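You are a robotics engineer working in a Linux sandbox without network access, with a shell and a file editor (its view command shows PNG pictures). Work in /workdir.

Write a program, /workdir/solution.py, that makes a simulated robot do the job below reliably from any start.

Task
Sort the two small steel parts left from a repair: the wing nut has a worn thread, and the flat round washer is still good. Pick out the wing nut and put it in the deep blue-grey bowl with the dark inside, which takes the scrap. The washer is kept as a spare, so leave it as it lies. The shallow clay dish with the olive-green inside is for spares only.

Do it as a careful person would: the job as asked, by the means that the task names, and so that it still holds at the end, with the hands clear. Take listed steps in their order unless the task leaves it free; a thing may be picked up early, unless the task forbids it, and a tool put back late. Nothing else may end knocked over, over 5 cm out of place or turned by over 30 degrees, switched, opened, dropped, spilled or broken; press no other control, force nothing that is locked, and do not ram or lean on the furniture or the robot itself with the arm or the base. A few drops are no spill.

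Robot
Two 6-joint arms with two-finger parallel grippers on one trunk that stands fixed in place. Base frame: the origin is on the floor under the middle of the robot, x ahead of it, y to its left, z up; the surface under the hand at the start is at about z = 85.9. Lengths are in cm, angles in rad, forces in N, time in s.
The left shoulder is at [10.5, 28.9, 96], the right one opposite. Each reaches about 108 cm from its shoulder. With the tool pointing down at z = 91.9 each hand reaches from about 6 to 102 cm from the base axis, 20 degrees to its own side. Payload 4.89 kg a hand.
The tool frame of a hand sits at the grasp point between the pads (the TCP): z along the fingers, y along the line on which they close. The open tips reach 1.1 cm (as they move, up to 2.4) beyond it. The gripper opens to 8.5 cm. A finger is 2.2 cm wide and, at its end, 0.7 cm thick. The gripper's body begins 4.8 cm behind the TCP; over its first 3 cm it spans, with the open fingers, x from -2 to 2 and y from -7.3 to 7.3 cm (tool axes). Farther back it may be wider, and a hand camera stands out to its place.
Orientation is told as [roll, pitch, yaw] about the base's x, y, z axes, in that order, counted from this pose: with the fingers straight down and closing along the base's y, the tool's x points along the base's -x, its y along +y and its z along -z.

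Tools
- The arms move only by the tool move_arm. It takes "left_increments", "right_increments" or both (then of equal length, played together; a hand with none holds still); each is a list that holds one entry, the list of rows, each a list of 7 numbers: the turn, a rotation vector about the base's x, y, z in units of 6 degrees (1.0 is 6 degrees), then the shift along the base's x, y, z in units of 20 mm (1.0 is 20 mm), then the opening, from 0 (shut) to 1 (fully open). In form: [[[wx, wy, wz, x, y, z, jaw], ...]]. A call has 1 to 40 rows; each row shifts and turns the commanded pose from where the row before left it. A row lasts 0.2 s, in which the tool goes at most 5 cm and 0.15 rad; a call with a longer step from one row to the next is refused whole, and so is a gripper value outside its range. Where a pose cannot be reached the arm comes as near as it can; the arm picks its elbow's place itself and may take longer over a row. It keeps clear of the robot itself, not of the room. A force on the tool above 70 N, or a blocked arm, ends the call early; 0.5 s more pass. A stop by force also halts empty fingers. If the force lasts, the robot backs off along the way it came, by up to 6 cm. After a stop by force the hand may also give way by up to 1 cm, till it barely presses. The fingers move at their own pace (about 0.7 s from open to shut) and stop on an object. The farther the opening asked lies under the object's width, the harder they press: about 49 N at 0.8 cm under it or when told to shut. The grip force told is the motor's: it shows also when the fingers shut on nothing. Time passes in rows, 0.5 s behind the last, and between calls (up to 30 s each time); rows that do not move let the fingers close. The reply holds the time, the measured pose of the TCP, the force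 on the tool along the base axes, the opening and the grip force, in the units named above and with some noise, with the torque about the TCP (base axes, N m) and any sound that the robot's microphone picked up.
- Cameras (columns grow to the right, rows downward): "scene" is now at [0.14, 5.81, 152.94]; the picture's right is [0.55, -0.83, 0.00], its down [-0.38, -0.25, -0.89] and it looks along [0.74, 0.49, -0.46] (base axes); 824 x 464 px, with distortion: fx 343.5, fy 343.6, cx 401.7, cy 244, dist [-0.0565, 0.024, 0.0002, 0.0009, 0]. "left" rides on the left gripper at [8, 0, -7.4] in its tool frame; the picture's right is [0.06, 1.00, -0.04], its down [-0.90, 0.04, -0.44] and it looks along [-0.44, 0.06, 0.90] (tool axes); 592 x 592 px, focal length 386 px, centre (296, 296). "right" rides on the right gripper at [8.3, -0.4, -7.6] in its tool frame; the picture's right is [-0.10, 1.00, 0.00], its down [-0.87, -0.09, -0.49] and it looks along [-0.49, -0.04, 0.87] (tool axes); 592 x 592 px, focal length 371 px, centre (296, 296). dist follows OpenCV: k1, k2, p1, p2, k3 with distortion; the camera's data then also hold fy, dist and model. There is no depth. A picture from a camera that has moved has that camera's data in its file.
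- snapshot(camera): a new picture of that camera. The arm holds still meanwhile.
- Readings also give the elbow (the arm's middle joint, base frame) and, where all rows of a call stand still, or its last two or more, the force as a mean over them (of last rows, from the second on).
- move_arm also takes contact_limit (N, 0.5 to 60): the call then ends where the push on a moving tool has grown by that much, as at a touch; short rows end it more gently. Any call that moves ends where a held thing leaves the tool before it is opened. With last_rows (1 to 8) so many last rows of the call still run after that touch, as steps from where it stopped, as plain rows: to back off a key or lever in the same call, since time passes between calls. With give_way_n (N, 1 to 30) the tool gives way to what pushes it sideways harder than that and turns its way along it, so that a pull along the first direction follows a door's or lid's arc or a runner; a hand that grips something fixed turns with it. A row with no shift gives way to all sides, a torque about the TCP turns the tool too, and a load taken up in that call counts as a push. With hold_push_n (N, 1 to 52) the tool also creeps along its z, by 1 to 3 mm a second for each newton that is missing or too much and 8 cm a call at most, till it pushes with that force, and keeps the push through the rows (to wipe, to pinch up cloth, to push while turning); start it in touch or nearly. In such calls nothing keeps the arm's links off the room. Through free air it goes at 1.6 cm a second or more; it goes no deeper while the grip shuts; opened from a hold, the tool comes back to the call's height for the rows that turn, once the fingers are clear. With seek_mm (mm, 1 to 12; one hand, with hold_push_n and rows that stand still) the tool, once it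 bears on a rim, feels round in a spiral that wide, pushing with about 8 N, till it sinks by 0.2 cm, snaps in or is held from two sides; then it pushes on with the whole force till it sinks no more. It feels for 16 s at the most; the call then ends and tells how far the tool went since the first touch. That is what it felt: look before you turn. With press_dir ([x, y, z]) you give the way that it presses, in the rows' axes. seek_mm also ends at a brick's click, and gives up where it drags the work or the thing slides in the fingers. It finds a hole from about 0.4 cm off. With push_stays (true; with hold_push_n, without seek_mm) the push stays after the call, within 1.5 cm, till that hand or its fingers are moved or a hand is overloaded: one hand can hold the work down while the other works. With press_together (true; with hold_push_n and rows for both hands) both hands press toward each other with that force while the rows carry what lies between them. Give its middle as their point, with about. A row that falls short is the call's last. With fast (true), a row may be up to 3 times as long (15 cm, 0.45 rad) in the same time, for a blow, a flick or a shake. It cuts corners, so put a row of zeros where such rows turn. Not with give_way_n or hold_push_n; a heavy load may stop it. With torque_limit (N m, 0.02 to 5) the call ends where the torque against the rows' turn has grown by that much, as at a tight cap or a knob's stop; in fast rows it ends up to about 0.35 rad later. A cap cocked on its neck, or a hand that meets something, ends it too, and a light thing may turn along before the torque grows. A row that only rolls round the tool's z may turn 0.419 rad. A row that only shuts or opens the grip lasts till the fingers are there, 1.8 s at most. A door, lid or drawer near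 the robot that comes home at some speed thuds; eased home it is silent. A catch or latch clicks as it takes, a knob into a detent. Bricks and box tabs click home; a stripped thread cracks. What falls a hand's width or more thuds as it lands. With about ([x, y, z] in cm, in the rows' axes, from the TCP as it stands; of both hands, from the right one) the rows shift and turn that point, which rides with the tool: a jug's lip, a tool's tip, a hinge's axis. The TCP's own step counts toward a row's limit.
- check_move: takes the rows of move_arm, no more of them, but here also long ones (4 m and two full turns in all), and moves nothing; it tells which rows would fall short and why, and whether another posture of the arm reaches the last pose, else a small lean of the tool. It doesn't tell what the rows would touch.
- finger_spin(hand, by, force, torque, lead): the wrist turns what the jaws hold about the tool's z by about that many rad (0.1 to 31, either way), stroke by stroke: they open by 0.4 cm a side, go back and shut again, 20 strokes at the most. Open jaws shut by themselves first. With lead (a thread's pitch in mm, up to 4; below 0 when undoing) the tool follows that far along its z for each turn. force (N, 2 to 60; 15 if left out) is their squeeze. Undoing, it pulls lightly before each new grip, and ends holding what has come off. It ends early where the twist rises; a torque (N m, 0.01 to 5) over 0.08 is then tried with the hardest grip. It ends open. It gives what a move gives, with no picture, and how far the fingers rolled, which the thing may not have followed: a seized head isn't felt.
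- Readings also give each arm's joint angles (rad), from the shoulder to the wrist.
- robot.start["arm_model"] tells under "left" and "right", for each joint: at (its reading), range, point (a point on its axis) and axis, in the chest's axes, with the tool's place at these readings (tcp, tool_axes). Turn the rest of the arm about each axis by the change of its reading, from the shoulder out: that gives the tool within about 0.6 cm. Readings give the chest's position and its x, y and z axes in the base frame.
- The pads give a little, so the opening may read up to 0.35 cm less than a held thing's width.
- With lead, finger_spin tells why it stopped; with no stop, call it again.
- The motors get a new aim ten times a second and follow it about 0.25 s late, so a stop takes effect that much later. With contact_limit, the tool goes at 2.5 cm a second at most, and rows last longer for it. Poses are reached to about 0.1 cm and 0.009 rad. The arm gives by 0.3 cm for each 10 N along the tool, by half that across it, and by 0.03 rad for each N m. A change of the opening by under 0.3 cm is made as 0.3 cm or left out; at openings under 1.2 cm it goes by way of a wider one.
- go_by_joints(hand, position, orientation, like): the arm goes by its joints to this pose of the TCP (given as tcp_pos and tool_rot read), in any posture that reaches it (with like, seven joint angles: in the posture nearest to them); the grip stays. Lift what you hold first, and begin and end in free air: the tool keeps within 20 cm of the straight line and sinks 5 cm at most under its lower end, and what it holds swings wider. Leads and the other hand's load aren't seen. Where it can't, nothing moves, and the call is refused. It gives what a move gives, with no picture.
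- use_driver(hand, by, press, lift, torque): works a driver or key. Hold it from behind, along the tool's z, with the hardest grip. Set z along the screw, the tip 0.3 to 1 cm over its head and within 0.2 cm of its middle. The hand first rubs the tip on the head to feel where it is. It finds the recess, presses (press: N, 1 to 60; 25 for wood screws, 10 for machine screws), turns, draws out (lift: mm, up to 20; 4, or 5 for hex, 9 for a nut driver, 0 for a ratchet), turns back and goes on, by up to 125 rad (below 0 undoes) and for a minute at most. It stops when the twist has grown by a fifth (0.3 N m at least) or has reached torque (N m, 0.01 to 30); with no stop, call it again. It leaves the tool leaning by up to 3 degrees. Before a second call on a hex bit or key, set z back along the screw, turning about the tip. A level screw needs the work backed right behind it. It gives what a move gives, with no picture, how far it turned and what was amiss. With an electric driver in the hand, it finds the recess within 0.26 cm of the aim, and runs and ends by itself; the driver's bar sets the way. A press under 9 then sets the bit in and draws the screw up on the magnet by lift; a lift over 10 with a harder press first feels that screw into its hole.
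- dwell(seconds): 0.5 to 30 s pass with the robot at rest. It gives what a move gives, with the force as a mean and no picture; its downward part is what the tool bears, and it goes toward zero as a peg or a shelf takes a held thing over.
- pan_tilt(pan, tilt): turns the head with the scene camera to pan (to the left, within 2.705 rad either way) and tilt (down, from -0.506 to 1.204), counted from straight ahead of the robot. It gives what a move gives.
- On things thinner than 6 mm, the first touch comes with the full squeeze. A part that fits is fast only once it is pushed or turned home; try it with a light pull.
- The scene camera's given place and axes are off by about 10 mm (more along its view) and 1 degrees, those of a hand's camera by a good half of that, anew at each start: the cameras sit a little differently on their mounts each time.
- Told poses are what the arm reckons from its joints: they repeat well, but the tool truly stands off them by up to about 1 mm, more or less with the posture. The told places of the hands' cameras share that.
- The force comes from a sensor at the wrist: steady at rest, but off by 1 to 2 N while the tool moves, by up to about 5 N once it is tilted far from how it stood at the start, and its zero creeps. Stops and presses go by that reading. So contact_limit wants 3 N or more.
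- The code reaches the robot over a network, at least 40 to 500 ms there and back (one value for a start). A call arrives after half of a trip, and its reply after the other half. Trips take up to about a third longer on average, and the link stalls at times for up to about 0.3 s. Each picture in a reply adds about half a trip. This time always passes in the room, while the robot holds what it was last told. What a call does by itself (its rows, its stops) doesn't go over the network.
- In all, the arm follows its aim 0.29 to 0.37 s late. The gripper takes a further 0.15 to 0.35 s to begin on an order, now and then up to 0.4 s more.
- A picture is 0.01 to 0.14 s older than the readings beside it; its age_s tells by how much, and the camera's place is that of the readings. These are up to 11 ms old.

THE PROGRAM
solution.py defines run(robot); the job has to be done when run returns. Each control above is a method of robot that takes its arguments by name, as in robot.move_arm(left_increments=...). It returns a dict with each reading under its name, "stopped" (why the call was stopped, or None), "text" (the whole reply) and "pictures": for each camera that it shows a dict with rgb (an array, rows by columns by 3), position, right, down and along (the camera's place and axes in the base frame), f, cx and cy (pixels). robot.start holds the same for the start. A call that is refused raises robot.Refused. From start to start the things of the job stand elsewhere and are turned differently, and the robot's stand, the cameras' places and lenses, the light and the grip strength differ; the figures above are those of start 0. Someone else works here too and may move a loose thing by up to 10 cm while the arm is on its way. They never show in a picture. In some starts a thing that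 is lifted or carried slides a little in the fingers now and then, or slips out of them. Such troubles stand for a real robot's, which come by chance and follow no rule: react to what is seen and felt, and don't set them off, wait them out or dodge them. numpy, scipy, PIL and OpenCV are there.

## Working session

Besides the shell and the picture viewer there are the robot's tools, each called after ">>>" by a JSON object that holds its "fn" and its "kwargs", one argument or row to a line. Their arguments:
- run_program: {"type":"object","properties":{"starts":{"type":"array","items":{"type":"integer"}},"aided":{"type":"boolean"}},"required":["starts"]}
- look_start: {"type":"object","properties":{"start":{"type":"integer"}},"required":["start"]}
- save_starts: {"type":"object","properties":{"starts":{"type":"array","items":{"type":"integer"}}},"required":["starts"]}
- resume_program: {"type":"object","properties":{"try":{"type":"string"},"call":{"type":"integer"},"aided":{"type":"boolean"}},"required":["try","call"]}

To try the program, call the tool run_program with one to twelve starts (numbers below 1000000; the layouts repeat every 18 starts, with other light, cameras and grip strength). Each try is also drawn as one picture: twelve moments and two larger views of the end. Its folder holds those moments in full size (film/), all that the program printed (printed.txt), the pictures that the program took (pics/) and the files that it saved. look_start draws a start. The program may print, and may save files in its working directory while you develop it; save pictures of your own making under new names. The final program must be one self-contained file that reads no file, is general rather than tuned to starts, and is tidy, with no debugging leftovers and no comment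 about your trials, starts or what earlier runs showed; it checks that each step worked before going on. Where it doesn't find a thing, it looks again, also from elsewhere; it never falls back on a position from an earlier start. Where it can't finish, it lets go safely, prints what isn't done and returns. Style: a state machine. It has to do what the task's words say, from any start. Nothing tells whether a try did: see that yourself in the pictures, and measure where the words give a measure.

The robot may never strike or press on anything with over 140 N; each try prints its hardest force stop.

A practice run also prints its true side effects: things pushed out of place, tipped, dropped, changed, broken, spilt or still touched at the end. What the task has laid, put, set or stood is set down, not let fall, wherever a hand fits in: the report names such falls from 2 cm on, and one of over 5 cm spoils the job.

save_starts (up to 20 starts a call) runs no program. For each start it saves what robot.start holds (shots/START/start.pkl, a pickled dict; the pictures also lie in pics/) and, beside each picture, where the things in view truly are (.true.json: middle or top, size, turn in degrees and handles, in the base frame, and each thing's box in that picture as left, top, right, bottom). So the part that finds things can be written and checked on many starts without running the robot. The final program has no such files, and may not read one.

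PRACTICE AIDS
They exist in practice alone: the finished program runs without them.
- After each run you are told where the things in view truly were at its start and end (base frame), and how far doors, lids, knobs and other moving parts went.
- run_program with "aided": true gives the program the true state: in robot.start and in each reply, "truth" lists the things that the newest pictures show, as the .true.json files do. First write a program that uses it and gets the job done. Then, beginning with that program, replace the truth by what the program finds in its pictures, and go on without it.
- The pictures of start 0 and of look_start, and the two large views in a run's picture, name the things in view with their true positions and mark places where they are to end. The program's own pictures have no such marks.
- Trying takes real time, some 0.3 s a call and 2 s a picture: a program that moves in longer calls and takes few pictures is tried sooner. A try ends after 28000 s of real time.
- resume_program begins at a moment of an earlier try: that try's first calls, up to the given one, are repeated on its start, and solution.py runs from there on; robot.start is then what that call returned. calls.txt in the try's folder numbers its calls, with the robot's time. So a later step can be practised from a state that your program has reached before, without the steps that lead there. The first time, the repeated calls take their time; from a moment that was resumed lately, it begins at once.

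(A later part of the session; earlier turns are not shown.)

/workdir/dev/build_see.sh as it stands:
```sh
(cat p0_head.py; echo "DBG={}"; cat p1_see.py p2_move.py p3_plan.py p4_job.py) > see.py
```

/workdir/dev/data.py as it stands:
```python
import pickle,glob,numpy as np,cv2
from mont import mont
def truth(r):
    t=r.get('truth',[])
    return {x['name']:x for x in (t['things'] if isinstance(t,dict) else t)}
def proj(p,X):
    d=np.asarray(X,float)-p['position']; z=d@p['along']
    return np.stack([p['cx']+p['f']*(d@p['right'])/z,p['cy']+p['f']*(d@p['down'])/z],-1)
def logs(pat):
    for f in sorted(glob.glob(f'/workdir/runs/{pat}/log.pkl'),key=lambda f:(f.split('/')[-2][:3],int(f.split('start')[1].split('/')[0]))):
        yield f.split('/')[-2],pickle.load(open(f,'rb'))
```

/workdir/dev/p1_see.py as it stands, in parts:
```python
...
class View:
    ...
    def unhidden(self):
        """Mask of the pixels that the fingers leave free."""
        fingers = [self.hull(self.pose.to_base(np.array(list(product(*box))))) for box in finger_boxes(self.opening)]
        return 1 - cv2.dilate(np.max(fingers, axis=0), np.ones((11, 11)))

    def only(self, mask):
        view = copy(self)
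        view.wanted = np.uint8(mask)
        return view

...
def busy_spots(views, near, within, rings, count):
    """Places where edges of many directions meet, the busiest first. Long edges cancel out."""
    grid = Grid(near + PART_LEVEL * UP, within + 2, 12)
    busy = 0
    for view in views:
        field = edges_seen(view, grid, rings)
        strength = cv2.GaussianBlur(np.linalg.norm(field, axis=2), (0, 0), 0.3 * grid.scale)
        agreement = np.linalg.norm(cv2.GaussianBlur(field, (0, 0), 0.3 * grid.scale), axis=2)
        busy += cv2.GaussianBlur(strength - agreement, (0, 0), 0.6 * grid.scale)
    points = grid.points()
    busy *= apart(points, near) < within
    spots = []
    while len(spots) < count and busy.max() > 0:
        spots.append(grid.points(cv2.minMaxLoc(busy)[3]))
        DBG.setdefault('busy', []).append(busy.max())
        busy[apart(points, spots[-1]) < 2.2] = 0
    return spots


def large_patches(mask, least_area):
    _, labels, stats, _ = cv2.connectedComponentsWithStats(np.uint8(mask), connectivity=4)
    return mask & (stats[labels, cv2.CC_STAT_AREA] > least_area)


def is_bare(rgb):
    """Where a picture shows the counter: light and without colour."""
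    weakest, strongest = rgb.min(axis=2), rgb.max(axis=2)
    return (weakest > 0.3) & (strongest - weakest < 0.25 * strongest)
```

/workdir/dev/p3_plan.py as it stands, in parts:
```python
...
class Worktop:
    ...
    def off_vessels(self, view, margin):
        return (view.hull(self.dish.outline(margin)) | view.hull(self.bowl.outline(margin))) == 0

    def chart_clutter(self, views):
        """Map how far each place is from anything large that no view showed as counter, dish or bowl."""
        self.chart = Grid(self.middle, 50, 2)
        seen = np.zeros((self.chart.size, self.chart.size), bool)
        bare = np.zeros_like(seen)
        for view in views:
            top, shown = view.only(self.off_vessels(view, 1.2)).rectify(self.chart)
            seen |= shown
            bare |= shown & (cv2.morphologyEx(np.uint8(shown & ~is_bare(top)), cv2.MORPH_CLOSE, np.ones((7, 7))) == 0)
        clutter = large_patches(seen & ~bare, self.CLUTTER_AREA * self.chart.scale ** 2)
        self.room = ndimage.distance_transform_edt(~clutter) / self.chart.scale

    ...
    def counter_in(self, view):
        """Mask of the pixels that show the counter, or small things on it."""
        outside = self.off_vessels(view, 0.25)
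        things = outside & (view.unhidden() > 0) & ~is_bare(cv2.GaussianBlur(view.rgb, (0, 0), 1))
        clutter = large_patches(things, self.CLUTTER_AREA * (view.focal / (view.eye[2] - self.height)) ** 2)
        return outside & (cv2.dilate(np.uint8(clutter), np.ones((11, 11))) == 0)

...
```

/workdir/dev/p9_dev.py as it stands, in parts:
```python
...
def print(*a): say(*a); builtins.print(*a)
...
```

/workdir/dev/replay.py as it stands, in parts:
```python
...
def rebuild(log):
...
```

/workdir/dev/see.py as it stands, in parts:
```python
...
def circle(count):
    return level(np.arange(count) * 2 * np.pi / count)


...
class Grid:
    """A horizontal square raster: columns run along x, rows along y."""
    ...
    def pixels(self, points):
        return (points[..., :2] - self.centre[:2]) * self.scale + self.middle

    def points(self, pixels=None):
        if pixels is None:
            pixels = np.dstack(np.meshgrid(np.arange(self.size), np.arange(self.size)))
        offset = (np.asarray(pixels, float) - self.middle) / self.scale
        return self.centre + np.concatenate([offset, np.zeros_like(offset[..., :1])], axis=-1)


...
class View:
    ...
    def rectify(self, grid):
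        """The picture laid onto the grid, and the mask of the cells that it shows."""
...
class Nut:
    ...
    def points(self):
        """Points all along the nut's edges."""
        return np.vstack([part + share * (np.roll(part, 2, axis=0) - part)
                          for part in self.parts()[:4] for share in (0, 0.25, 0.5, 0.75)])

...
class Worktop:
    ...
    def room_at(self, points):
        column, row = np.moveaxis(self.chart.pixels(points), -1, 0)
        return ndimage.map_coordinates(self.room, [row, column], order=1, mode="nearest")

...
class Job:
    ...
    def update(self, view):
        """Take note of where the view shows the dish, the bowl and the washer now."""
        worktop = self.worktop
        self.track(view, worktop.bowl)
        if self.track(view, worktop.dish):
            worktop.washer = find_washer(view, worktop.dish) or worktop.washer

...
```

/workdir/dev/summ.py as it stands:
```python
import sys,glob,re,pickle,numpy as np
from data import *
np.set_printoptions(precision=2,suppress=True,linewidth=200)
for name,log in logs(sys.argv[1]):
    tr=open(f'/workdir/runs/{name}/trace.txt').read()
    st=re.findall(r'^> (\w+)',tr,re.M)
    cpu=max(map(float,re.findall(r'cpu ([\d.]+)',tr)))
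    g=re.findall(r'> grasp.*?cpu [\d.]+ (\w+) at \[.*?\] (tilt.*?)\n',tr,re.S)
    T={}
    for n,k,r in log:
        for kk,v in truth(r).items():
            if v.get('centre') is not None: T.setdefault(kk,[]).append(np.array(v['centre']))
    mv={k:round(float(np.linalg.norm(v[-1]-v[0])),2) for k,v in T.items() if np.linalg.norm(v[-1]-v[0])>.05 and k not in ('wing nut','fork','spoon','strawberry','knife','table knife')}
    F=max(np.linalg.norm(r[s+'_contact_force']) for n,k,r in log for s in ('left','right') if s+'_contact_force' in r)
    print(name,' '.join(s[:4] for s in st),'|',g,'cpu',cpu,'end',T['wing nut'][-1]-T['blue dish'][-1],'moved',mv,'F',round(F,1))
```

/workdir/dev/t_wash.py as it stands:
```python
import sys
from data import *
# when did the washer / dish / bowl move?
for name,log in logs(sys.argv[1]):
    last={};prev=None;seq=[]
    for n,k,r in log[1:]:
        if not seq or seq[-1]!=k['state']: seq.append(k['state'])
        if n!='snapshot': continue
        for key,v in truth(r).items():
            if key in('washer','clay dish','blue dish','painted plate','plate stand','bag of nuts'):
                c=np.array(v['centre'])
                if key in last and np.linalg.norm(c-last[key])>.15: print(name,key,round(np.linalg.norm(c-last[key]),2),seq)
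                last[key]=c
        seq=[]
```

>>> {"fn": "run_program", "kwargs": {
  "starts": [112,113,117,120,121,138,139,141],
  "aided": true
}}

```text
start 112: the program ran to its end; ended at 129 s after 55 calls; force stops 0; side effects: none; picture: runs/015_start112/film.png
truly, at the start (base frame, cm): wing nut middle [89.0, -11.6, 100.1], turned 2.0 degrees; blue dish middle [73.3, 22.2, 101.4], turned -142.0 degrees; washer middle [93.3, -7.0, 99.1], turned 2.0 degrees; strawberry middle [63.2, -72.2, 100.3], turned -160.0 degrees; strawberry middle [61.4, -77.5, 100.3], turned 70.0 degrees; strawberry middle [66.3, -77.9, 100.4], turned 118.0 degrees; berry dish middle [66.8, -75.1, 99.7], turned 0.0 degrees; strawberry middle [68.9, -72.4, 100.4], turned -24.0 degrees; strawberry middle [71.4, -77.4, 100.1], turned 82.0 degrees
truly, at the end (base frame, cm): wing nut middle [73.3, 22.2, 100.1], turned 19.0 degrees; blue dish middle [73.3, 22.2, 101.4], turned -142.0 degrees; washer middle [93.3, -7.0, 99.1], turned 2.0 degrees; bag of nuts middle [58.9, 45.1, 108.4], turned -42.0 degrees; salt bottle middle [38.4, 66.7, 109.4], turned -110.0 degrees; olive oil bottle middle [22.8, 64.5, 113.5], turned -90.0 degrees; painted plate middle [92.4, 8.2, 106.5], turned -99.0 degrees
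truly, parts that move: rice cooker cook button slides from 0 (shut) to 2 (open) mm: -0 at the start, -0 to -0 on the way, -0 at the end; wide drawer cabinet top drawer slides from 0 (shut) to 555 (open) mm: 0 at the start, 0 to 0 on the way, 0 at the end
CARRY: injected
The wing nut is in the bowl.

start 113: the program ran to its end; ended at 206 s after 70 calls; force stops 0; side effects: none; picture: runs/015_start113/film.png
truly, at the start (base frame, cm): blue dish middle [70.0, 44.6, 87.8], turned 86.0 degrees; bag of nuts middle [55.4, 66.5, 91.6]; slice of bread middle [54.5, -64.7, 87.4]; strawberry middle [62.6, -40.9, 87.0], turned 73.0 degrees; strawberry middle [63.9, -36.5, 87.0], turned -157.0 degrees; strawberry middle [66.8, -41.0, 87.1], turned 121.0 degrees; painted plate middle [83.0, 36.7, 91.9], turned -113.0 degrees; small cutting board middle [81.8, 60.9, 94.6], turned -6.0 degrees; berry dish middle [67.0, -38.7, 86.4], turned 3.0 degrees; medium cutting board middle [80.4, 68.3, 97.7], turned 0.0 degrees; strawberry middle [68.6, -36.3, 87.1], turned -21.0 degrees; plate stand middle [82.4, 37.0, 90.4], turned -113.0 degrees; slice of bread middle [55.1, -75.9, 87.4]; strawberry middle [70.9, -40.3, 86.8], turned 86.0 degrees
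truly, at the end (base frame, cm): washer middle [87.6, 20.8, 85.9], turned -8.0 degrees; rice cooker cook button middle [84.3, -0.7, 88.4], slid to -0.0 (shut 0.0, open 0.1); strawberry middle [62.6, -40.9, 87.0], turned 73.0 degrees; strawberry middle [63.9, -36.5, 87.0], turned -157.0 degrees; blender speed dial middle [81.8, -23.8, 93.2], turned to 0.0 degrees (shut 0.0, open 120.0); strawberry middle [66.8, -41.0, 87.1], turned 121.0 degrees; rice cooker lid middle [92.4, -1.6, 96.6], turned -97.0 degrees
truly, parts that move: rice cooker cook button slides from 0 (shut) to 1 (open) mm: -0 at the start, -0 to -0 on the way, -0 at the end; blender speed dial turns from 0 (shut) to 120 (open) degrees: 0 at the start, 0 to 0 on the way, 0 at the end; wide drawer cabinet top drawer slides from 0 (shut) to 486 (open) mm: 0 at the start, 0 to 0 on the way, 0 at the end
CARRY: injected
The wing nut is in the bowl.

start 117: the program ran to its end; ended at 158 s after 58 calls; force stops 0; side effects: none; picture: runs/015_start117/film.png
truly, at the start (base frame, cm): wing nut middle [96.4, 1.1, 99.7], turned 19.0 degrees; blue dish middle [81.0, 24.3, 101.0], turned 157.0 degrees; washer middle [99.1, 6.7, 98.8], turned 19.0 degrees
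truly, at the end (base frame, cm): blue dish middle [81.0, 24.3, 101.0], turned 157.0 degrees; washer middle [99.1, 6.7, 98.8], turned 19.0 degrees
truly, parts that move: rice cooker cook button slides from 0 (shut) to 2 (open) mm: -0 at the start, -0 to -0 on the way, -0 at the end; wide drawer cabinet top drawer slides from 0 (shut) to 557 (open) mm: 0 at the start, 0 to 0 on the way, 0 at the end
CARRY: injected
The wing nut is in the bowl.

start 120: the program ran to its end; ended at 132 s after 54 calls; force stops 0; side effects: none; picture: runs/015_start120/film.png
truly, at the start (base frame, cm): wing nut middle [96.5, 2.8, 97.7], turned -1.0 degrees; blue dish middle [80.8, 24.1, 98.9], turned -49.0 degrees; washer middle [100.6, 6.7, 96.9], turned -1.0 degrees; bag of nuts middle [59.5, 52.9, 106.6], turned -35.0 degrees; salt bottle middle [36.6, 71.7, 107.3], turned -103.0 degrees; olive oil bottle middle [21.5, 67.6, 111.6], turned -83.0 degrees
truly, at the end (base frame, cm): washer middle [100.7, 6.7, 96.9], turned 5.0 degrees
truly, parts that move: rice cooker cook button slides from 0 (shut) to 2 (open) mm: -0 at the start, -0 to -0 on the way, -0 at the end; wide drawer cabinet top drawer slides from 0 (shut) to 552 (open) mm: 0 at the start, 0 to 0 on the way, 0 at the end
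CARRY: injected
The wing nut is in the bowl.

start 121: the program ran to its end; ended at 389 s after 114 calls; force stops 0; side effects: none; picture: runs/015_start121/film.png
truly, at the start (base frame, cm): wing nut middle [86.8, 12.5, 89.9], turned 9.0 degrees; blue dish middle [75.1, 42.3, 91.0], turned -79.0 degrees; washer middle [89.7, 16.6, 89.1], turned 9.0 degrees
truly, at the end (base frame, cm): wing nut middle [76.3, 42.2, 90.0], turned 46.0 degrees; blue dish middle [75.1, 42.3, 91.0], turned -79.0 degrees; strawberry middle [59.6, -42.9, 90.2], turned -163.0 degrees; strawberry middle [58.0, -47.1, 90.2], turned 67.0 degrees; strawberry middle [62.0, -47.7, 90.3], turned 115.0 degrees; strawberry middle [64.3, -43.2, 90.3], turned -27.0 degrees; berry dish middle [62.5, -45.3, 89.6], turned -3.0 degrees; strawberry middle [66.1, -47.4, 90.0], turned 80.0 degrees; slice of bread middle [46.7, -70.9, 90.6]
truly, parts that move: rice cooker cook button slides from 0 (shut) to 1 (open) mm: -0 at the start, -0 to -0 on the way, -0 at the end; wide drawer cabinet top drawer slides from 0 (shut) to 505 (open) mm: 0 at the start, 0 to 0 on the way, 0 at the end; wide drawer cabinet middle drawer slides from 0 (shut) to 505 (open) mm: 0 at the start, 0 to 0 on the way, 0 at the end; blender speed dial turns from 0 (shut) to 120 (open) degrees: 0 at the start, 0 to 0 on the way, 0 at the end; blender jug beater turns from 0 (shut) to 360 (open) degrees: 0 at the start, 0 to 0 on the way, 0 at the end; open-bay cabinet drawer slides from 0 (shut) to 505 (open) mm: 0 at the start, 0 to 0 on the way, 0 at the end
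CARRY: injected
Not done: the wing nut is not known to be in the bowl, because it was let go on the bowl's floor, but could not be seen afterwards

start 138: the program ran to its end; ended at 154 s after 56 calls; force stops 0; side effects: none; picture: runs/015_start138/film.png
truly, at the start (base frame, cm): wing nut middle [96.5, 2.8, 97.7], turned -1.0 degrees; blue dish middle [80.8, 24.1, 98.9], turned -49.0 degrees; washer middle [100.6, 6.7, 96.9], turned -1.0 degrees
truly, at the end (base frame, cm): wing nut middle [81.0, 23.5, 97.3], turned 12.0 degrees; blue dish middle [80.8, 24.1, 98.9], turned -49.0 degrees; washer middle [100.6, 6.7, 96.9], turned -1.0 degrees
truly, parts that move: rice cooker cook button slides from 0 (shut) to 2 (open) mm: -0 at the start, -0 to -0 on the way, -0 at the end; wide drawer cabinet top drawer slides from 0 (shut) to 552 (open) mm: 0 at the start, 0 to 0 on the way, 0 at the end
CARRY: injected
The wing nut is in the bowl.

start 139: the program ran to its end; ended at 140 s after 56 calls; force stops 0; side effects: none; picture: runs/015_start139/film.png
truly, at the start (base frame, cm): wing nut middle [86.8, 12.5, 89.9], turned 9.0 degrees; blue dish middle [75.1, 42.3, 91.0], turned -79.0 degrees; washer middle [89.8, 16.6, 89.1], turned 9.0 degrees; bag of nuts middle [60.0, 64.1, 97.7], turned -45.0 degrees
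truly, at the end (base frame, cm): blue dish middle [75.1, 42.3, 91.0], turned -79.0 degrees; washer middle [89.8, 16.6, 89.1], turned 9.0 degrees; strawberry middle [59.6, -42.9, 90.2], turned -163.0 degrees; strawberry middle [58.0, -47.1, 90.2], turned 67.0 degrees; strawberry middle [62.0, -47.7, 90.3], turned 115.0 degrees; strawberry middle [64.3, -43.2, 90.3], turned -27.0 degrees; berry dish middle [62.5, -45.4, 89.6], turned -3.0 degrees; strawberry middle [66.1, -47.4, 90.0], turned 80.0 degrees
truly, parts that move: rice cooker cook button slides from 0 (shut) to 1 (open) mm: -0 at the start, -0 to -0 on the way, -0 at the end; wide drawer cabinet top drawer slides from 0 (shut) to 505 (open) mm: 0 at the start, 0 to 0 on the way, 0 at the end
CARRY: injected
The wing nut is in the bowl.

start 141: the program ran to its end; ended at 72 s after 31 calls; force stops 0; side effects: wing nut was let fall 5 cm into its place; picture: runs/015_start141/film.png
truly, at the start (base frame, cm): wing nut middle [81.8, 12.8, 89.2], turned 2.0 degrees; blue dish middle [67.9, 33.6, 90.3], turned -109.0 degrees; washer middle [85.4, 16.6, 88.4], turned 2.0 degrees; bag of nuts middle [53.8, 61.6, 96.8], turned -42.0 degrees; small cutting board middle [82.8, 54.6, 98.1], turned -9.0 degrees; medium cutting board middle [81.9, 62.3, 100.2], turned -3.0 degrees; large cutting board middle [82.0, 69.0, 101.9], turned 0.0 degrees; painted plate middle [85.5, 28.9, 95.0], turned -59.0 degrees; rice cooker plug middle [100.6, 42.5, 115.1], turned -90.0 degrees; plate stand middle [84.8, 28.5, 93.4], turned -59.0 degrees
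truly, at the end (base frame, cm): blue dish middle [67.9, 33.6, 90.3], turned -109.0 degrees; washer middle [85.4, 16.6, 88.4], turned 2.0 degrees; strawberry middle [57.8, -44.8, 89.5], turned -160.0 degrees; strawberry middle [56.2, -49.3, 89.5], turned 70.0 degrees; strawberry middle [60.4, -49.7, 89.6], turned 118.0 degrees; strawberry middle [62.6, -45.0, 89.6], turned -24.0 degrees; rice cooker lid middle [89.6, -10.7, 99.4], turned -100.0 degrees; berry dish middle [60.8, -47.3, 88.9], turned 0.0 degrees
truly, parts that move: rice cooker cook button slides from 0 (shut) to 1 (open) mm: -0 at the start, -0 to -0 on the way, -0 at the end; wide drawer cabinet top drawer slides from 0 (shut) to 503 (open) mm: 0 at the start, 0 to 0 on the way, 0 at the end
CARRY: injected
The wing nut slipped and fell into the bowl.
```

```bash
cd /workdir/dev; python3 summ.py '015_*' | cut -c1-420; n=$(grep -n '> set_down' ../runs/015_start121/trace.txt | head -1 | cut -d: -f1); tail -n +$((n-22)) ../runs/015_start121/trace.txt | head -52 | cut -c1-200; python3 t_bag.py '015_*' 2>&1 | cut -c1-220
```

```text
015_start112 surv chan surv meas insp appr gras carr reco sear scan sear insp appr gras carr set_ veri insp fini | [('right', 'tilt 43 head -5 w=1.28'), ('right', 'tilt 19 head 10 w=1.44')] cpu 5.7 end [ 0.   0.  -1.3] moved {} F 2.9
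015_start113 surv meas insp appr gras carr reco sear scan sear insp sear insp sear insp sear scan sear insp appr gras carr set_ veri insp fini | [('left', 'tilt 39 head 5 w=1.15'), ('left', 'tilt 39 head 30 w=1.09')] cpu 23.5 end [-0.3 -0.3 -1.1] moved {'blue dish': 0.89} F 2.4
015_start117 surv meas insp appr gras carr reco sear insp sear scan sear insp appr gras carr set_ veri insp fini | [('left', 'tilt 39 head 10 w=1.25'), ('left', 'tilt 27 head -55 w=0.96')] cpu 20.0 end [-0.7 -0.8 -1.8] moved {} F 4.1
015_start120 surv meas insp appr insp appr gras carr reco sear insp appr gras carr set_ veri insp fini | [('left', 'tilt 43 head 5 w=1.23'), ('left', 'tilt 47 head 20 w=2.93')] cpu 3.8 end [ 1.2  0.7 -1.6] moved {'washer': 0.1} F 2.8
015_start121 surv meas insp appr gras carr reco sear insp sear scan sear insp sear insp sear scan sear insp appr gras carr set_ veri insp sear insp sear scan sear insp sear scan sear insp sear scan sear insp sear scan sear insp sear scan sear give | [('left', 'tilt 43 head 10 w=1.16'), ('left', 'tilt 35 head 10 w=1.52')] cpu 23.4 end [ 1.2 -0.1 -1. ] moved {'washer': 1.04, 'clay dish': 0.71, 'rice cooker lid': 0.14, 
015_start138 surv meas insp appr gras carr reco sear insp sear scan sear insp appr gras carr set_ veri insp fini | [('left', 'tilt 35 head 5 w=1.24'), ('left', 'tilt 27 head -0 w=0.95')] cpu 20.6 end [ 0.2 -0.6 -1.6] moved {} F 3.3
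015_start139 surv meas insp appr gras carr reco sear insp sear scan sear insp appr gras carr set_ veri insp fini | [('left', 'tilt 43 head 10 w=1.17'), ('left', 'tilt 27 head 170 w=0.84')] cpu 21.4 end [-0.3  0.5 -1.4] moved {} F 4.4
015_start141 surv meas insp appr gras carr reco sear insp fini | [('left', 'tilt 39 head 5 w=1.13')] cpu 3.9 end [ 3.  -3.2 -1.1] moved {} F 1.3
     match side [53.67 25.49 88.66] yaw 350 span 3.62 s=0.36
     match side [53.6  25.57 88.66] yaw -6 span 3.43 s=0.35
   pic 20
     rim bowl None
     rim dish None
     match side [53.7  25.5  88.66] yaw 348 span 3.33 s=0.32
     match side [53.6  25.56 88.66] yaw -8 span 3.43 s=0.32
   cpu 8.1 left at [47.56 28.56 99.69] tilt 39 head 10 w=8.50
   TRUE [([53.1, 25.7, 89.5], 22.0, 53)]
   dish [88.09 13.42 91.36] r5.52 bowl [74.86 42.37 93.53] r6.41 washer [89.94 15.63 89.18] nut side [53.6  25.56 88.66] yaw -8 span 3.43 s=0.32
> approach t=155.1
   pic 21
     match side [53.62 25.61 88.66] yaw 356 span 2.96 s=0.33
   cpu 1.9 left at [53.07 24.78 94.47] tilt 35 head 10 w=4.12
   plan [53.04 24.8  91.35] 4.14 crowd 0.0
> grasp t=164.4
   stopped: stopped in row 17 (left hand): the force on the tool changed by as much as was asked; the commanded pose now lies on the row's line, as far along as the tool got
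   cpu 0.0 left at [53.09 24.81 94.58] tilt 35 head 10 w=1.52
> carry t=177.4
   pic 22
     rim bowl None
   cpu 0.4 left at [75.42 42.37 97.62] tilt 39 head 25 w=1.52
> set_down t=182.2
   stopped: stopped in row 11 (left hand): the force on the tool changed by as much as was asked; the commanded pose now lies on the row's line, as far along as the tool got
   cpu 0.0 left at [75.77 42.45 97.61] tilt 39 head 25 w=3.00
> verify t=190.6
   cpu 0.0 left at [75.77 42.45 97.61] tilt 39 head 25 w=3.00
> inspect t=190.6
   pic 23
     rim bowl 0.99
     rim dish None
     match wing [76.46 42.83 89.17] yaw 246 span 3.43 s=0.28
     match side [75.17 37.26 89.17] yaw 140 span 3.05 s=0.18
     match base [76.43 41.75 89.17] yaw 46 span 2.77 s=0.22
   pic 24
     rim bowl 0.9
     rim dish None
     match wing [76.48 42.84 89.17] yaw 248 span 3.43 s=0.25
     match wing [76.25 42.83 89.17] yaw 254 span 3.43 s=0.22
     match tips [75.9  37.78 89.17] yaw 228 span 2.77 s=0.12
   pic 25
     rim bowl 0.9
     rim dish None
     match wing [76.45 42.81 89.17] yaw 246 span 3.43 s=0.25
     match base [75.65 42.06 89.17] yaw 86 span 2.77 s=0.23
     match wing [75.52 40.33 89.17] yaw 74 span 2.77 s=0.16
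   cpu 23.4 left at [ 73.18  37.53 100.18] tilt 27 head 20 w=8.50
   TRUE [([76.3, 42.2, 90.0], 46.0, 53)]
   dish [88.09 13.42 91.36] r5.52 bowl [75.05 42.35 93.53] r6.41 washer [89.94 15.63 89.18] nut side [53.6  25.56 88.66] yaw -8 span 3.43 s=0.32
> search t=209.7
   cpu 0.0 left at [ 73.18  37.53 100.18] tilt 27 head 20 w=8.50
> inspect t=209.7
015_start112 [(4.5, 'painted plat', 'grasp', 'r', 43, -5), (4.9, 'plate stand', 'finis', 'r', 36, 1), (6.9, 'cutlery cadd', 'appro', 'r', 43, -5)]
015_start113 [(0.2, 'rice cooker', 'grasp', 'l', 39, 30), (0.3, 'rice cooker ', 'appro', 'l', 39, 30), (3.7, 'plate stand', 'carry', 'l', 36, 25), (4.7, 'painted plat', 'inspe', 'l', 39, 15)]
015_start117 [(3.0, 'bag of nuts', 'set_d', 'l', 27, -25)]
015_start120 [(5.3, 'plate stand', 'appro', 'l', 47, 20), (5.6, 'painted plat', 'appro', 'l', 47, 20), (6.0, 'cutlery cadd', 'appro', 'l', 47, 20)]
015_start121 [(0.1, 'rice cooker', 'inspe', 'l', 27, -15), (0.1, 'rice cooker ', 'inspe', 'l', 31, -10), (2.5, 'blender', 'inspe', 'l', 27, -15), (4.3, 'blender jug', 'inspe', 'l', 27, -15), (5.3, 'painted plat', 'set_d'
015_start138 [(6.0, 'bag of nuts', 'set_d', 'l', 27, 10), (6.1, 'plate stand', 'grasp', 'l', 27, 0)]
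015_start139 [(5.4, 'plate stand', 'finis', 'l', 34, 12), (6.2, 'painted plat', 'set_d', 'l', 31, 25), (6.8, 'bag of nuts', 'inspe', 'l', 35, 25), (6.9, 'rice cooker', 'appro', 'l', 43, 9)]
015_start141 [(6.0, 'plate stand', 'appro', 'l', 39, 5)]
```

```bash
cd /workdir/dev; python3 t_wash.py '015_start113' | cut -c1-200 | head -20;  python3 t_wash.py '015_start121' | cut -c1-200| head -30; grep -E '^>|cpu|TRUE' ../runs/015_start113/trace.txt | tail -50 | cut -c1-120; cat > t_chart.py <<'E'
import sys
from replay import *
ims=[]
for name,log in logs(sys.argv[1]):
    V,first,W,arm=rebuild(log)
    T={}
    for n,k,r in log: T.update(truth(r))
    g=Grid(W.chart.centre,50,6)
    for v in (first[1],first[2]):
        top,sh=v.rectify(g)
        im=np.uint8(np.clip(top**0.6*200,0,255)*sh[...,None]).copy()
        cl=np.uint8(W.room_at(g.points())<0.3)
        cs,_=cv2.findContours(cl,cv2.RETR_LIST,cv2.CHAIN_APPROX_NONE); cv2.drawContours(im,cs,-1,(255,0,0),1)
        for k in('rice cooker','bag of nuts','blender','painted plate','rice cooker cook button'):
            if k in T and T[k].get('centre'):
                cv2.circle(im,tuple(int(x) for x in g.pixels(np.array(T[k]['centre']))),3,(0,255,0),-1)
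        ims.append(im[...,::-1])
    print(name,{k:T[k] for k in('rice cooker',) if k in T})
cv2.imwrite('/tmp/m.png',np.vstack([np.hstack(ims[i:i+2]) for i in range(0,len(ims),2)]))
E
python3 t_chart.py '015_start1[12][13]'
```

```text
015_start113 blue dish 0.89 ['set_down', 'inspect']
015_start121 washer 1.04 ['grasp', 'carry', 'recover', 'inspect']
015_start121 clay dish 0.71 ['grasp', 'carry', 'recover', 'inspect']
   cpu 0.0 left at [82.89 17.65 91.53] tilt 39 head 5 w=1.15
> carry t=42.8
   cpu 0.5 left at [72.34 27.26 94.38] tilt 38 head 11 w=0.00
> recover t=48.2
   cpu 0.0 left at [72.34 27.26 94.38] tilt 38 head 11 w=1.98
> search t=51.5
   cpu 0.0 left at [72.34 27.26 94.38] tilt 38 head 11 w=1.98
> scan t=51.5
   cpu 5.7 left at [ 64.86  30.72 100.19] tilt 31 head 15 w=8.50
   TRUE []
> search t=55.7
   cpu 0.0 left at [ 64.86  30.72 100.19] tilt 31 head 15 w=8.50
> inspect t=55.7
   cpu 14.7 left at [57.63 23.08 96.14] tilt 23 head 25 w=8.50
   TRUE []
> search t=75.6
   cpu 0.0 left at [57.63 23.08 96.14] tilt 23 head 25 w=8.50
> inspect t=75.6
   cpu 23.1 left at [81.65 14.69 94.64] tilt 31 head 5 w=8.50
   TRUE [([83.4, 9.5, 86.2], -148.0, 0)]
> search t=100.5
   cpu 0.0 left at [81.65 14.69 94.64] tilt 31 head 5 w=8.50
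> inspect t=100.5
   cpu 23.5 left at [67.69 41.86 96.66] tilt 27 head 25 w=8.50
   TRUE []
> search t=131.7
   cpu 0.0 left at [67.69 41.86 96.66] tilt 27 head 25 w=8.50
> scan t=131.7
   cpu 6.9 left at [ 80.21  18.59 100.64] tilt 31 head 5 w=8.50
   TRUE [([83.4, 9.5, 86.2], -148.0, 0)]
> search t=147.2
   cpu 0.0 left at [ 80.21  18.59 100.64] tilt 31 head 5 w=8.50
> inspect t=147.2
   cpu 2.9 left at [80.2   9.54 96.12] tilt 27 head -0 w=8.50
   TRUE [([83.4, 9.5, 86.2], -148.0, 0)]
> approach t=156.1
   cpu 2.0 left at [82.75  9.17 90.93] tilt 39 head 30 w=2.85
> grasp t=163.7
   cpu 0.0 left at [82.79  9.2  91.02] tilt 39 head 30 w=1.09
> carry t=175.6
   cpu 0.6 left at [69.31 44.31 94.54] tilt 35 head 25 w=1.09
> set_down t=181.7
   cpu 0.0 left at [69.39 44.32 94.43] tilt 35 head 25 w=2.56
> verify t=190.0
   cpu 0.0 left at [69.39 44.32 94.43] tilt 35 head 25 w=2.56
> inspect t=190.0
   cpu 3.7 left at [66.97 43.22 96.71] tilt 27 head 25 w=8.50
   TRUE [([69.3, 45.1, 86.7], -154.0, 0)]
> finish t=193.8
   cpu 0.4 left at [ 52.01  -0.04 114.19] tilt 55 head 9 w=8.50
015_start113 {'rice cooker': {'name': 'rice cooker', 'centre': [92.3, -1.6, 90.3], 'size': [19.6, 16.2, 10.0], 'yaw': -96.0, 'tilt': 0, 'foot_top_z': [85.3, 95.3]}}
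015_start121 {'rice cooker': {'name': 'rice cooker', 'centre': [92.8, -9.9, 93.6], 'size': [20.4, 16.8, 10.4], 'yaw': -103.0, 'tilt': 0, 'foot_top_z': [88.4, 98.9]}}
```

View /tmp/m.png

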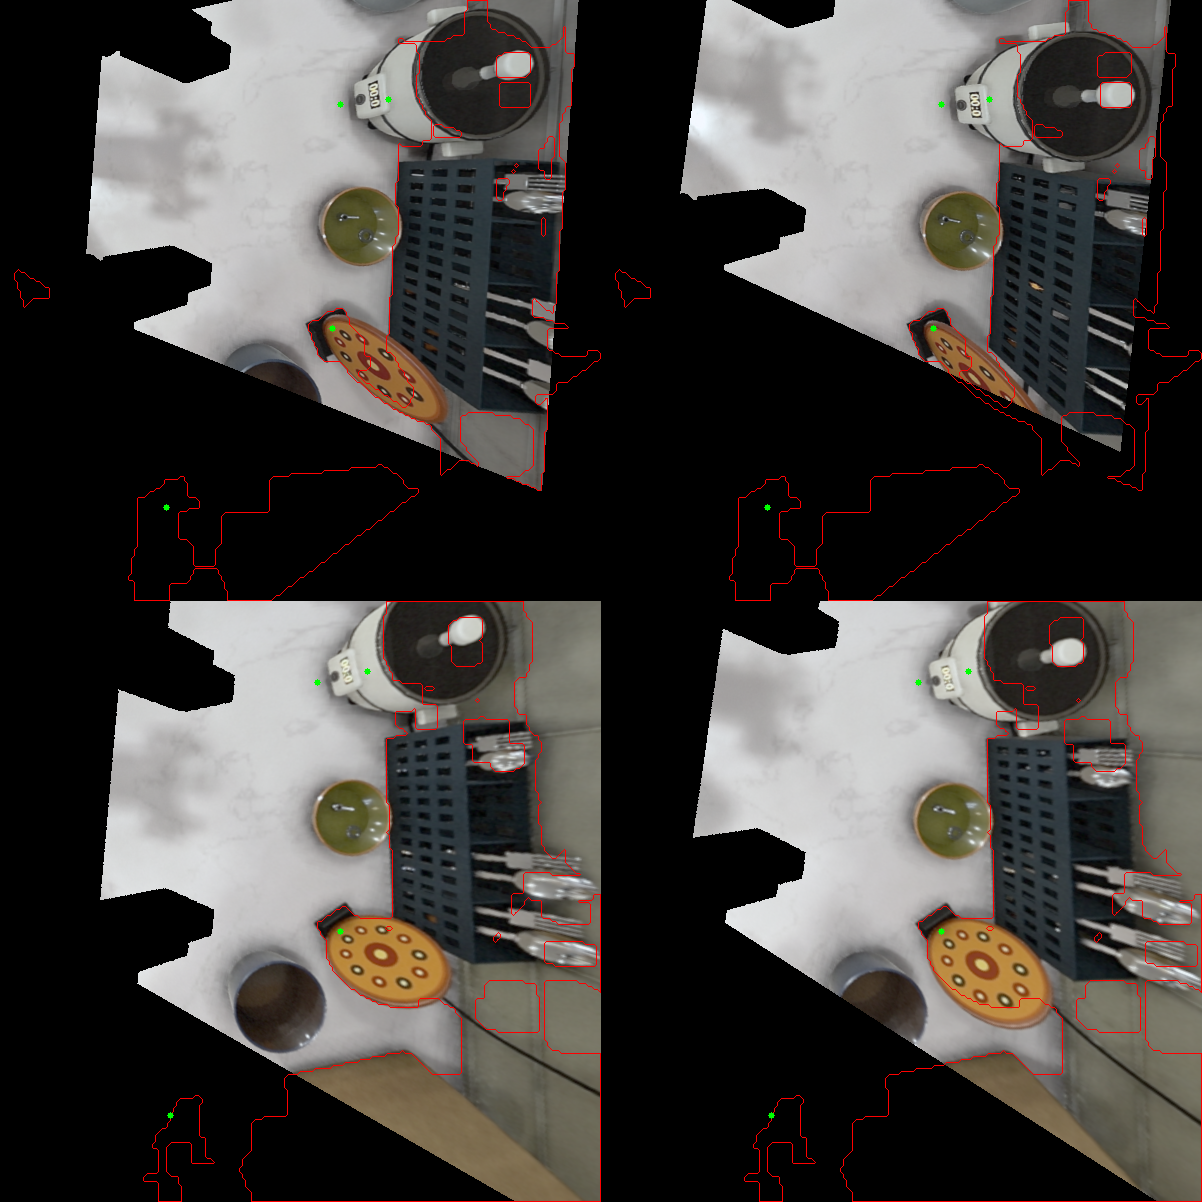

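```bash
cd /workdir/dev; python3 - <<'E'
s=open('p3_plan.py').read()
old=s[s.index("        for view in views:\n            top, shown = view.only(self.off_vessels(view, 1.2))"):s.index("        clutter = large_patches(seen & ~bare")]
s=s.replace(old,'''        gap = cv2.getStructuringElement(cv2.MORPH_ELLIPSE, (15, 15))
        for view in views:
            outside = self.off_vessels(view, 1.2)
            shown, things = (view.only(mask).rectify(self.chart)[1] for mask in (outside, outside & things_in(view)))
            seen |= shown
            bare |= shown & (cv2.morphologyEx(np.uint8(things), cv2.MORPH_CLOSE, gap) == 0)
''')
s=s.replace("things = outside & (view.unhidden() > 0) & ~is_bare(cv2.GaussianBlur(view.rgb, (0, 0), 1))","things = outside & (view.unhidden() > 0) & things_in(view)")
open('p3_plan.py','w').write(s)
s=open('p1_see.py').read()
old=s[s.index("def is_bare(rgb):"):]
s=s.replace(old,'''def things_in(view):
    """Mask of the pixels that are unlike the counter: dark, coloured, or on a thin dark line."""
    rgb = cv2.GaussianBlur(view.rgb, (0, 0), 1)
    weakest, strongest, grey = rgb.min(axis=2), rgb.max(axis=2), rgb.mean(axis=2)
    lines = np.uint8(grey < 0.7 * cv2.morphologyEx(grey, cv2.MORPH_CLOSE, np.ones((9, 9))))
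    return (weakest < 0.3) | (weakest < 0.75 * strongest) | (cv2.dilate(lines, np.ones((3, 3))) > 0)


''')
open('p1_see.py','w').write(s)
E
sh build_see.sh; cat > t_chart.py <<'E'
import sys
from replay import *
ims=[]
for pat in sys.argv[1:]:
  for name,log in logs(pat):
    V,first,W,arm=rebuild(log)
    T={}
    for n,k,r in log: T.update(truth(r))
    g=Grid(W.chart.centre,50,3.2)
    im=np.zeros((g.size,g.size,3),np.uint8)
    for v in (first[0],first[2],first[1]):
        top,sh=v.rectify(g)
        im[sh]=np.uint8(np.clip(top**0.6*200,0,255))[sh]
    cl=np.uint8(W.room_at(g.points())<0.3)
    cs,_=cv2.findContours(cl,cv2.RETR_LIST,cv2.CHAIN_APPROX_NONE); cv2.drawContours(im,cs,-1,(255,0,0),1)
    o={}
    for k in('rice cooker','bag of nuts','blender','painted plate','rice cooker cook button'):
        if k in T and T[k].get('centre'):
            cv2.circle(im,tuple(int(x) for x in g.pixels(np.array(T[k]['centre']))),2,(0,255,0),-1); o[k[-8:]]=round(float(W.room_at(np.array(T[k]['centre'])[None])[0]),1)
    cv2.putText(im,name,(2,12),0,.4,(255,255,0)); ims.append(im[...,::-1])
    print(name,o,'dish',W.room_at(W.dish.centre[None]),'bowl',W.room_at(W.bowl.centre[None]))
ims=ims[:15]
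while len(ims)%5: ims.append(ims[0]*0)
cv2.imwrite('/tmp/m.png',np.vstack([np.hstack(ims[i:i+5]) for i in range(0,len(ims),5)]))
E
python3 t_chart.py '01[34]_*' '015_*'
```

```text
013_start126 {'e cooker': 0.0, ' of nuts': 2.7, 'ed plate': 0.0, 'k button': 1.7} dish [10.14] bowl [11.34]
013_start127 {'e cooker': 0.0, ' of nuts': 0.1, 'ed plate': 0.0, 'k button': 1.8} dish [11.67] bowl [17.61]
013_start130 {'e cooker': 1.8, ' of nuts': 16.4, 'ed plate': 0.0, 'k button': 1.4} dish [10.46] bowl [18.08]
013_start131 {'e cooker': 0.0, ' of nuts': 0.0, 'ed plate': 0.0, 'k button': 1.5} dish [8.63] bowl [11.11]
013_start133 {'e cooker': 2.4, ' of nuts': 1.3, 'ed plate': 0.0, 'k button': 2.2} dish [10.49] bowl [8.4]
013_start137 {'e cooker': 2.4, ' of nuts': 0.0, 'ed plate': 0.0} dish [10.64] bowl [16.81]
013_start140 {'e cooker': 0.0, ' of nuts': 0.9, 'ed plate': 0.0, 'k button': 1.8} dish [12.07] bowl [11.79]
014_start127 {'e cooker': 0.0, ' of nuts': 0.0, 'ed plate': 0.0, 'k button': 1.9} dish [11.74] bowl [17.57]
014_start128 {'e cooker': 0.0, ' of nuts': 0.0, 'ed plate': 0.0, 'k button': 1.3} dish [8.5] bowl [12.8]
014_start129 {'e cooker': 0.3, ' of nuts': 0.2, 'ed plate': 0.0, 'k button': 1.4} dish [11.57] bowl [17.71]
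014_start132 {'e cooker': 0.0, ' of nuts': 0.0, 'ed plate': 0.0, 'k button': 1.5} dish [12.73] bowl [7.33]
014_start133 {'e cooker': 2.4, ' of nuts': 1.3, 'ed plate': 0.0, 'k button': 2.2} dish [10.36] bowl [8.]
014_start134 {'e cooker': 0.0, ' of nuts': 1.6, 'ed plate': 0.0, 'k button': 2.3} dish [11.33] bowl [14.87]
014_start135 {'e cooker': 0.0, ' of nuts': 0.0, 'ed plate': 0.0, 'k button': 2.0} dish [12.39] bowl [18.22]
014_start136 {'e cooker': 0.5, ' of nuts': 15.0, 'ed plate': 0.0, 'k button': 1.4} dish [13.56] bowl [7.89]
015_start112 {'e cooker': 4.5, ' of nuts': 0.0, 'ed plate': 0.0, 'k button': 7.8} dish [10.45] bowl [17.85]
015_start113 {'e cooker': 0.0, ' of nuts': 0.0, 'ed plate': 0.0, 'k button': 2.0} dish [8.86] bowl [11.23]
015_start117 {'e cooker': 0.0, ' of nuts': 0.0, 'ed plate': 0.0, 'k button': 1.9} dish [12.37] bowl [18.26]
015_start120 {'e cooker': 0.0, ' of nuts': 0.0, 'ed plate': 0.0, 'k button': 2.3} dish [9.5] bowl [11.2]
015_start121 {'e cooker': 0.0, ' of nuts': 0.1, 'blender': 5.1, 'ed plate': 0.0, 'k button': 1.0} dish [8.51] bowl [11.79]
015_start138 {'e cooker': 0.4, ' of nuts': 0.3, 'ed plate': 0.0, 'k button': 1.7} dish [9.49] bowl [14.27]
015_start139 {'e cooker': 0.0, ' of nuts': 0.0, 'ed plate': 0.0, 'k button': 1.5} dish [8.63] bowl [11.99]
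015_start141 {'e cooker': 0.0, ' of nuts': 0.3, 'ed plate': 0.0, 'k button': 1.3} dish [8.93] bowl [13.25]
```

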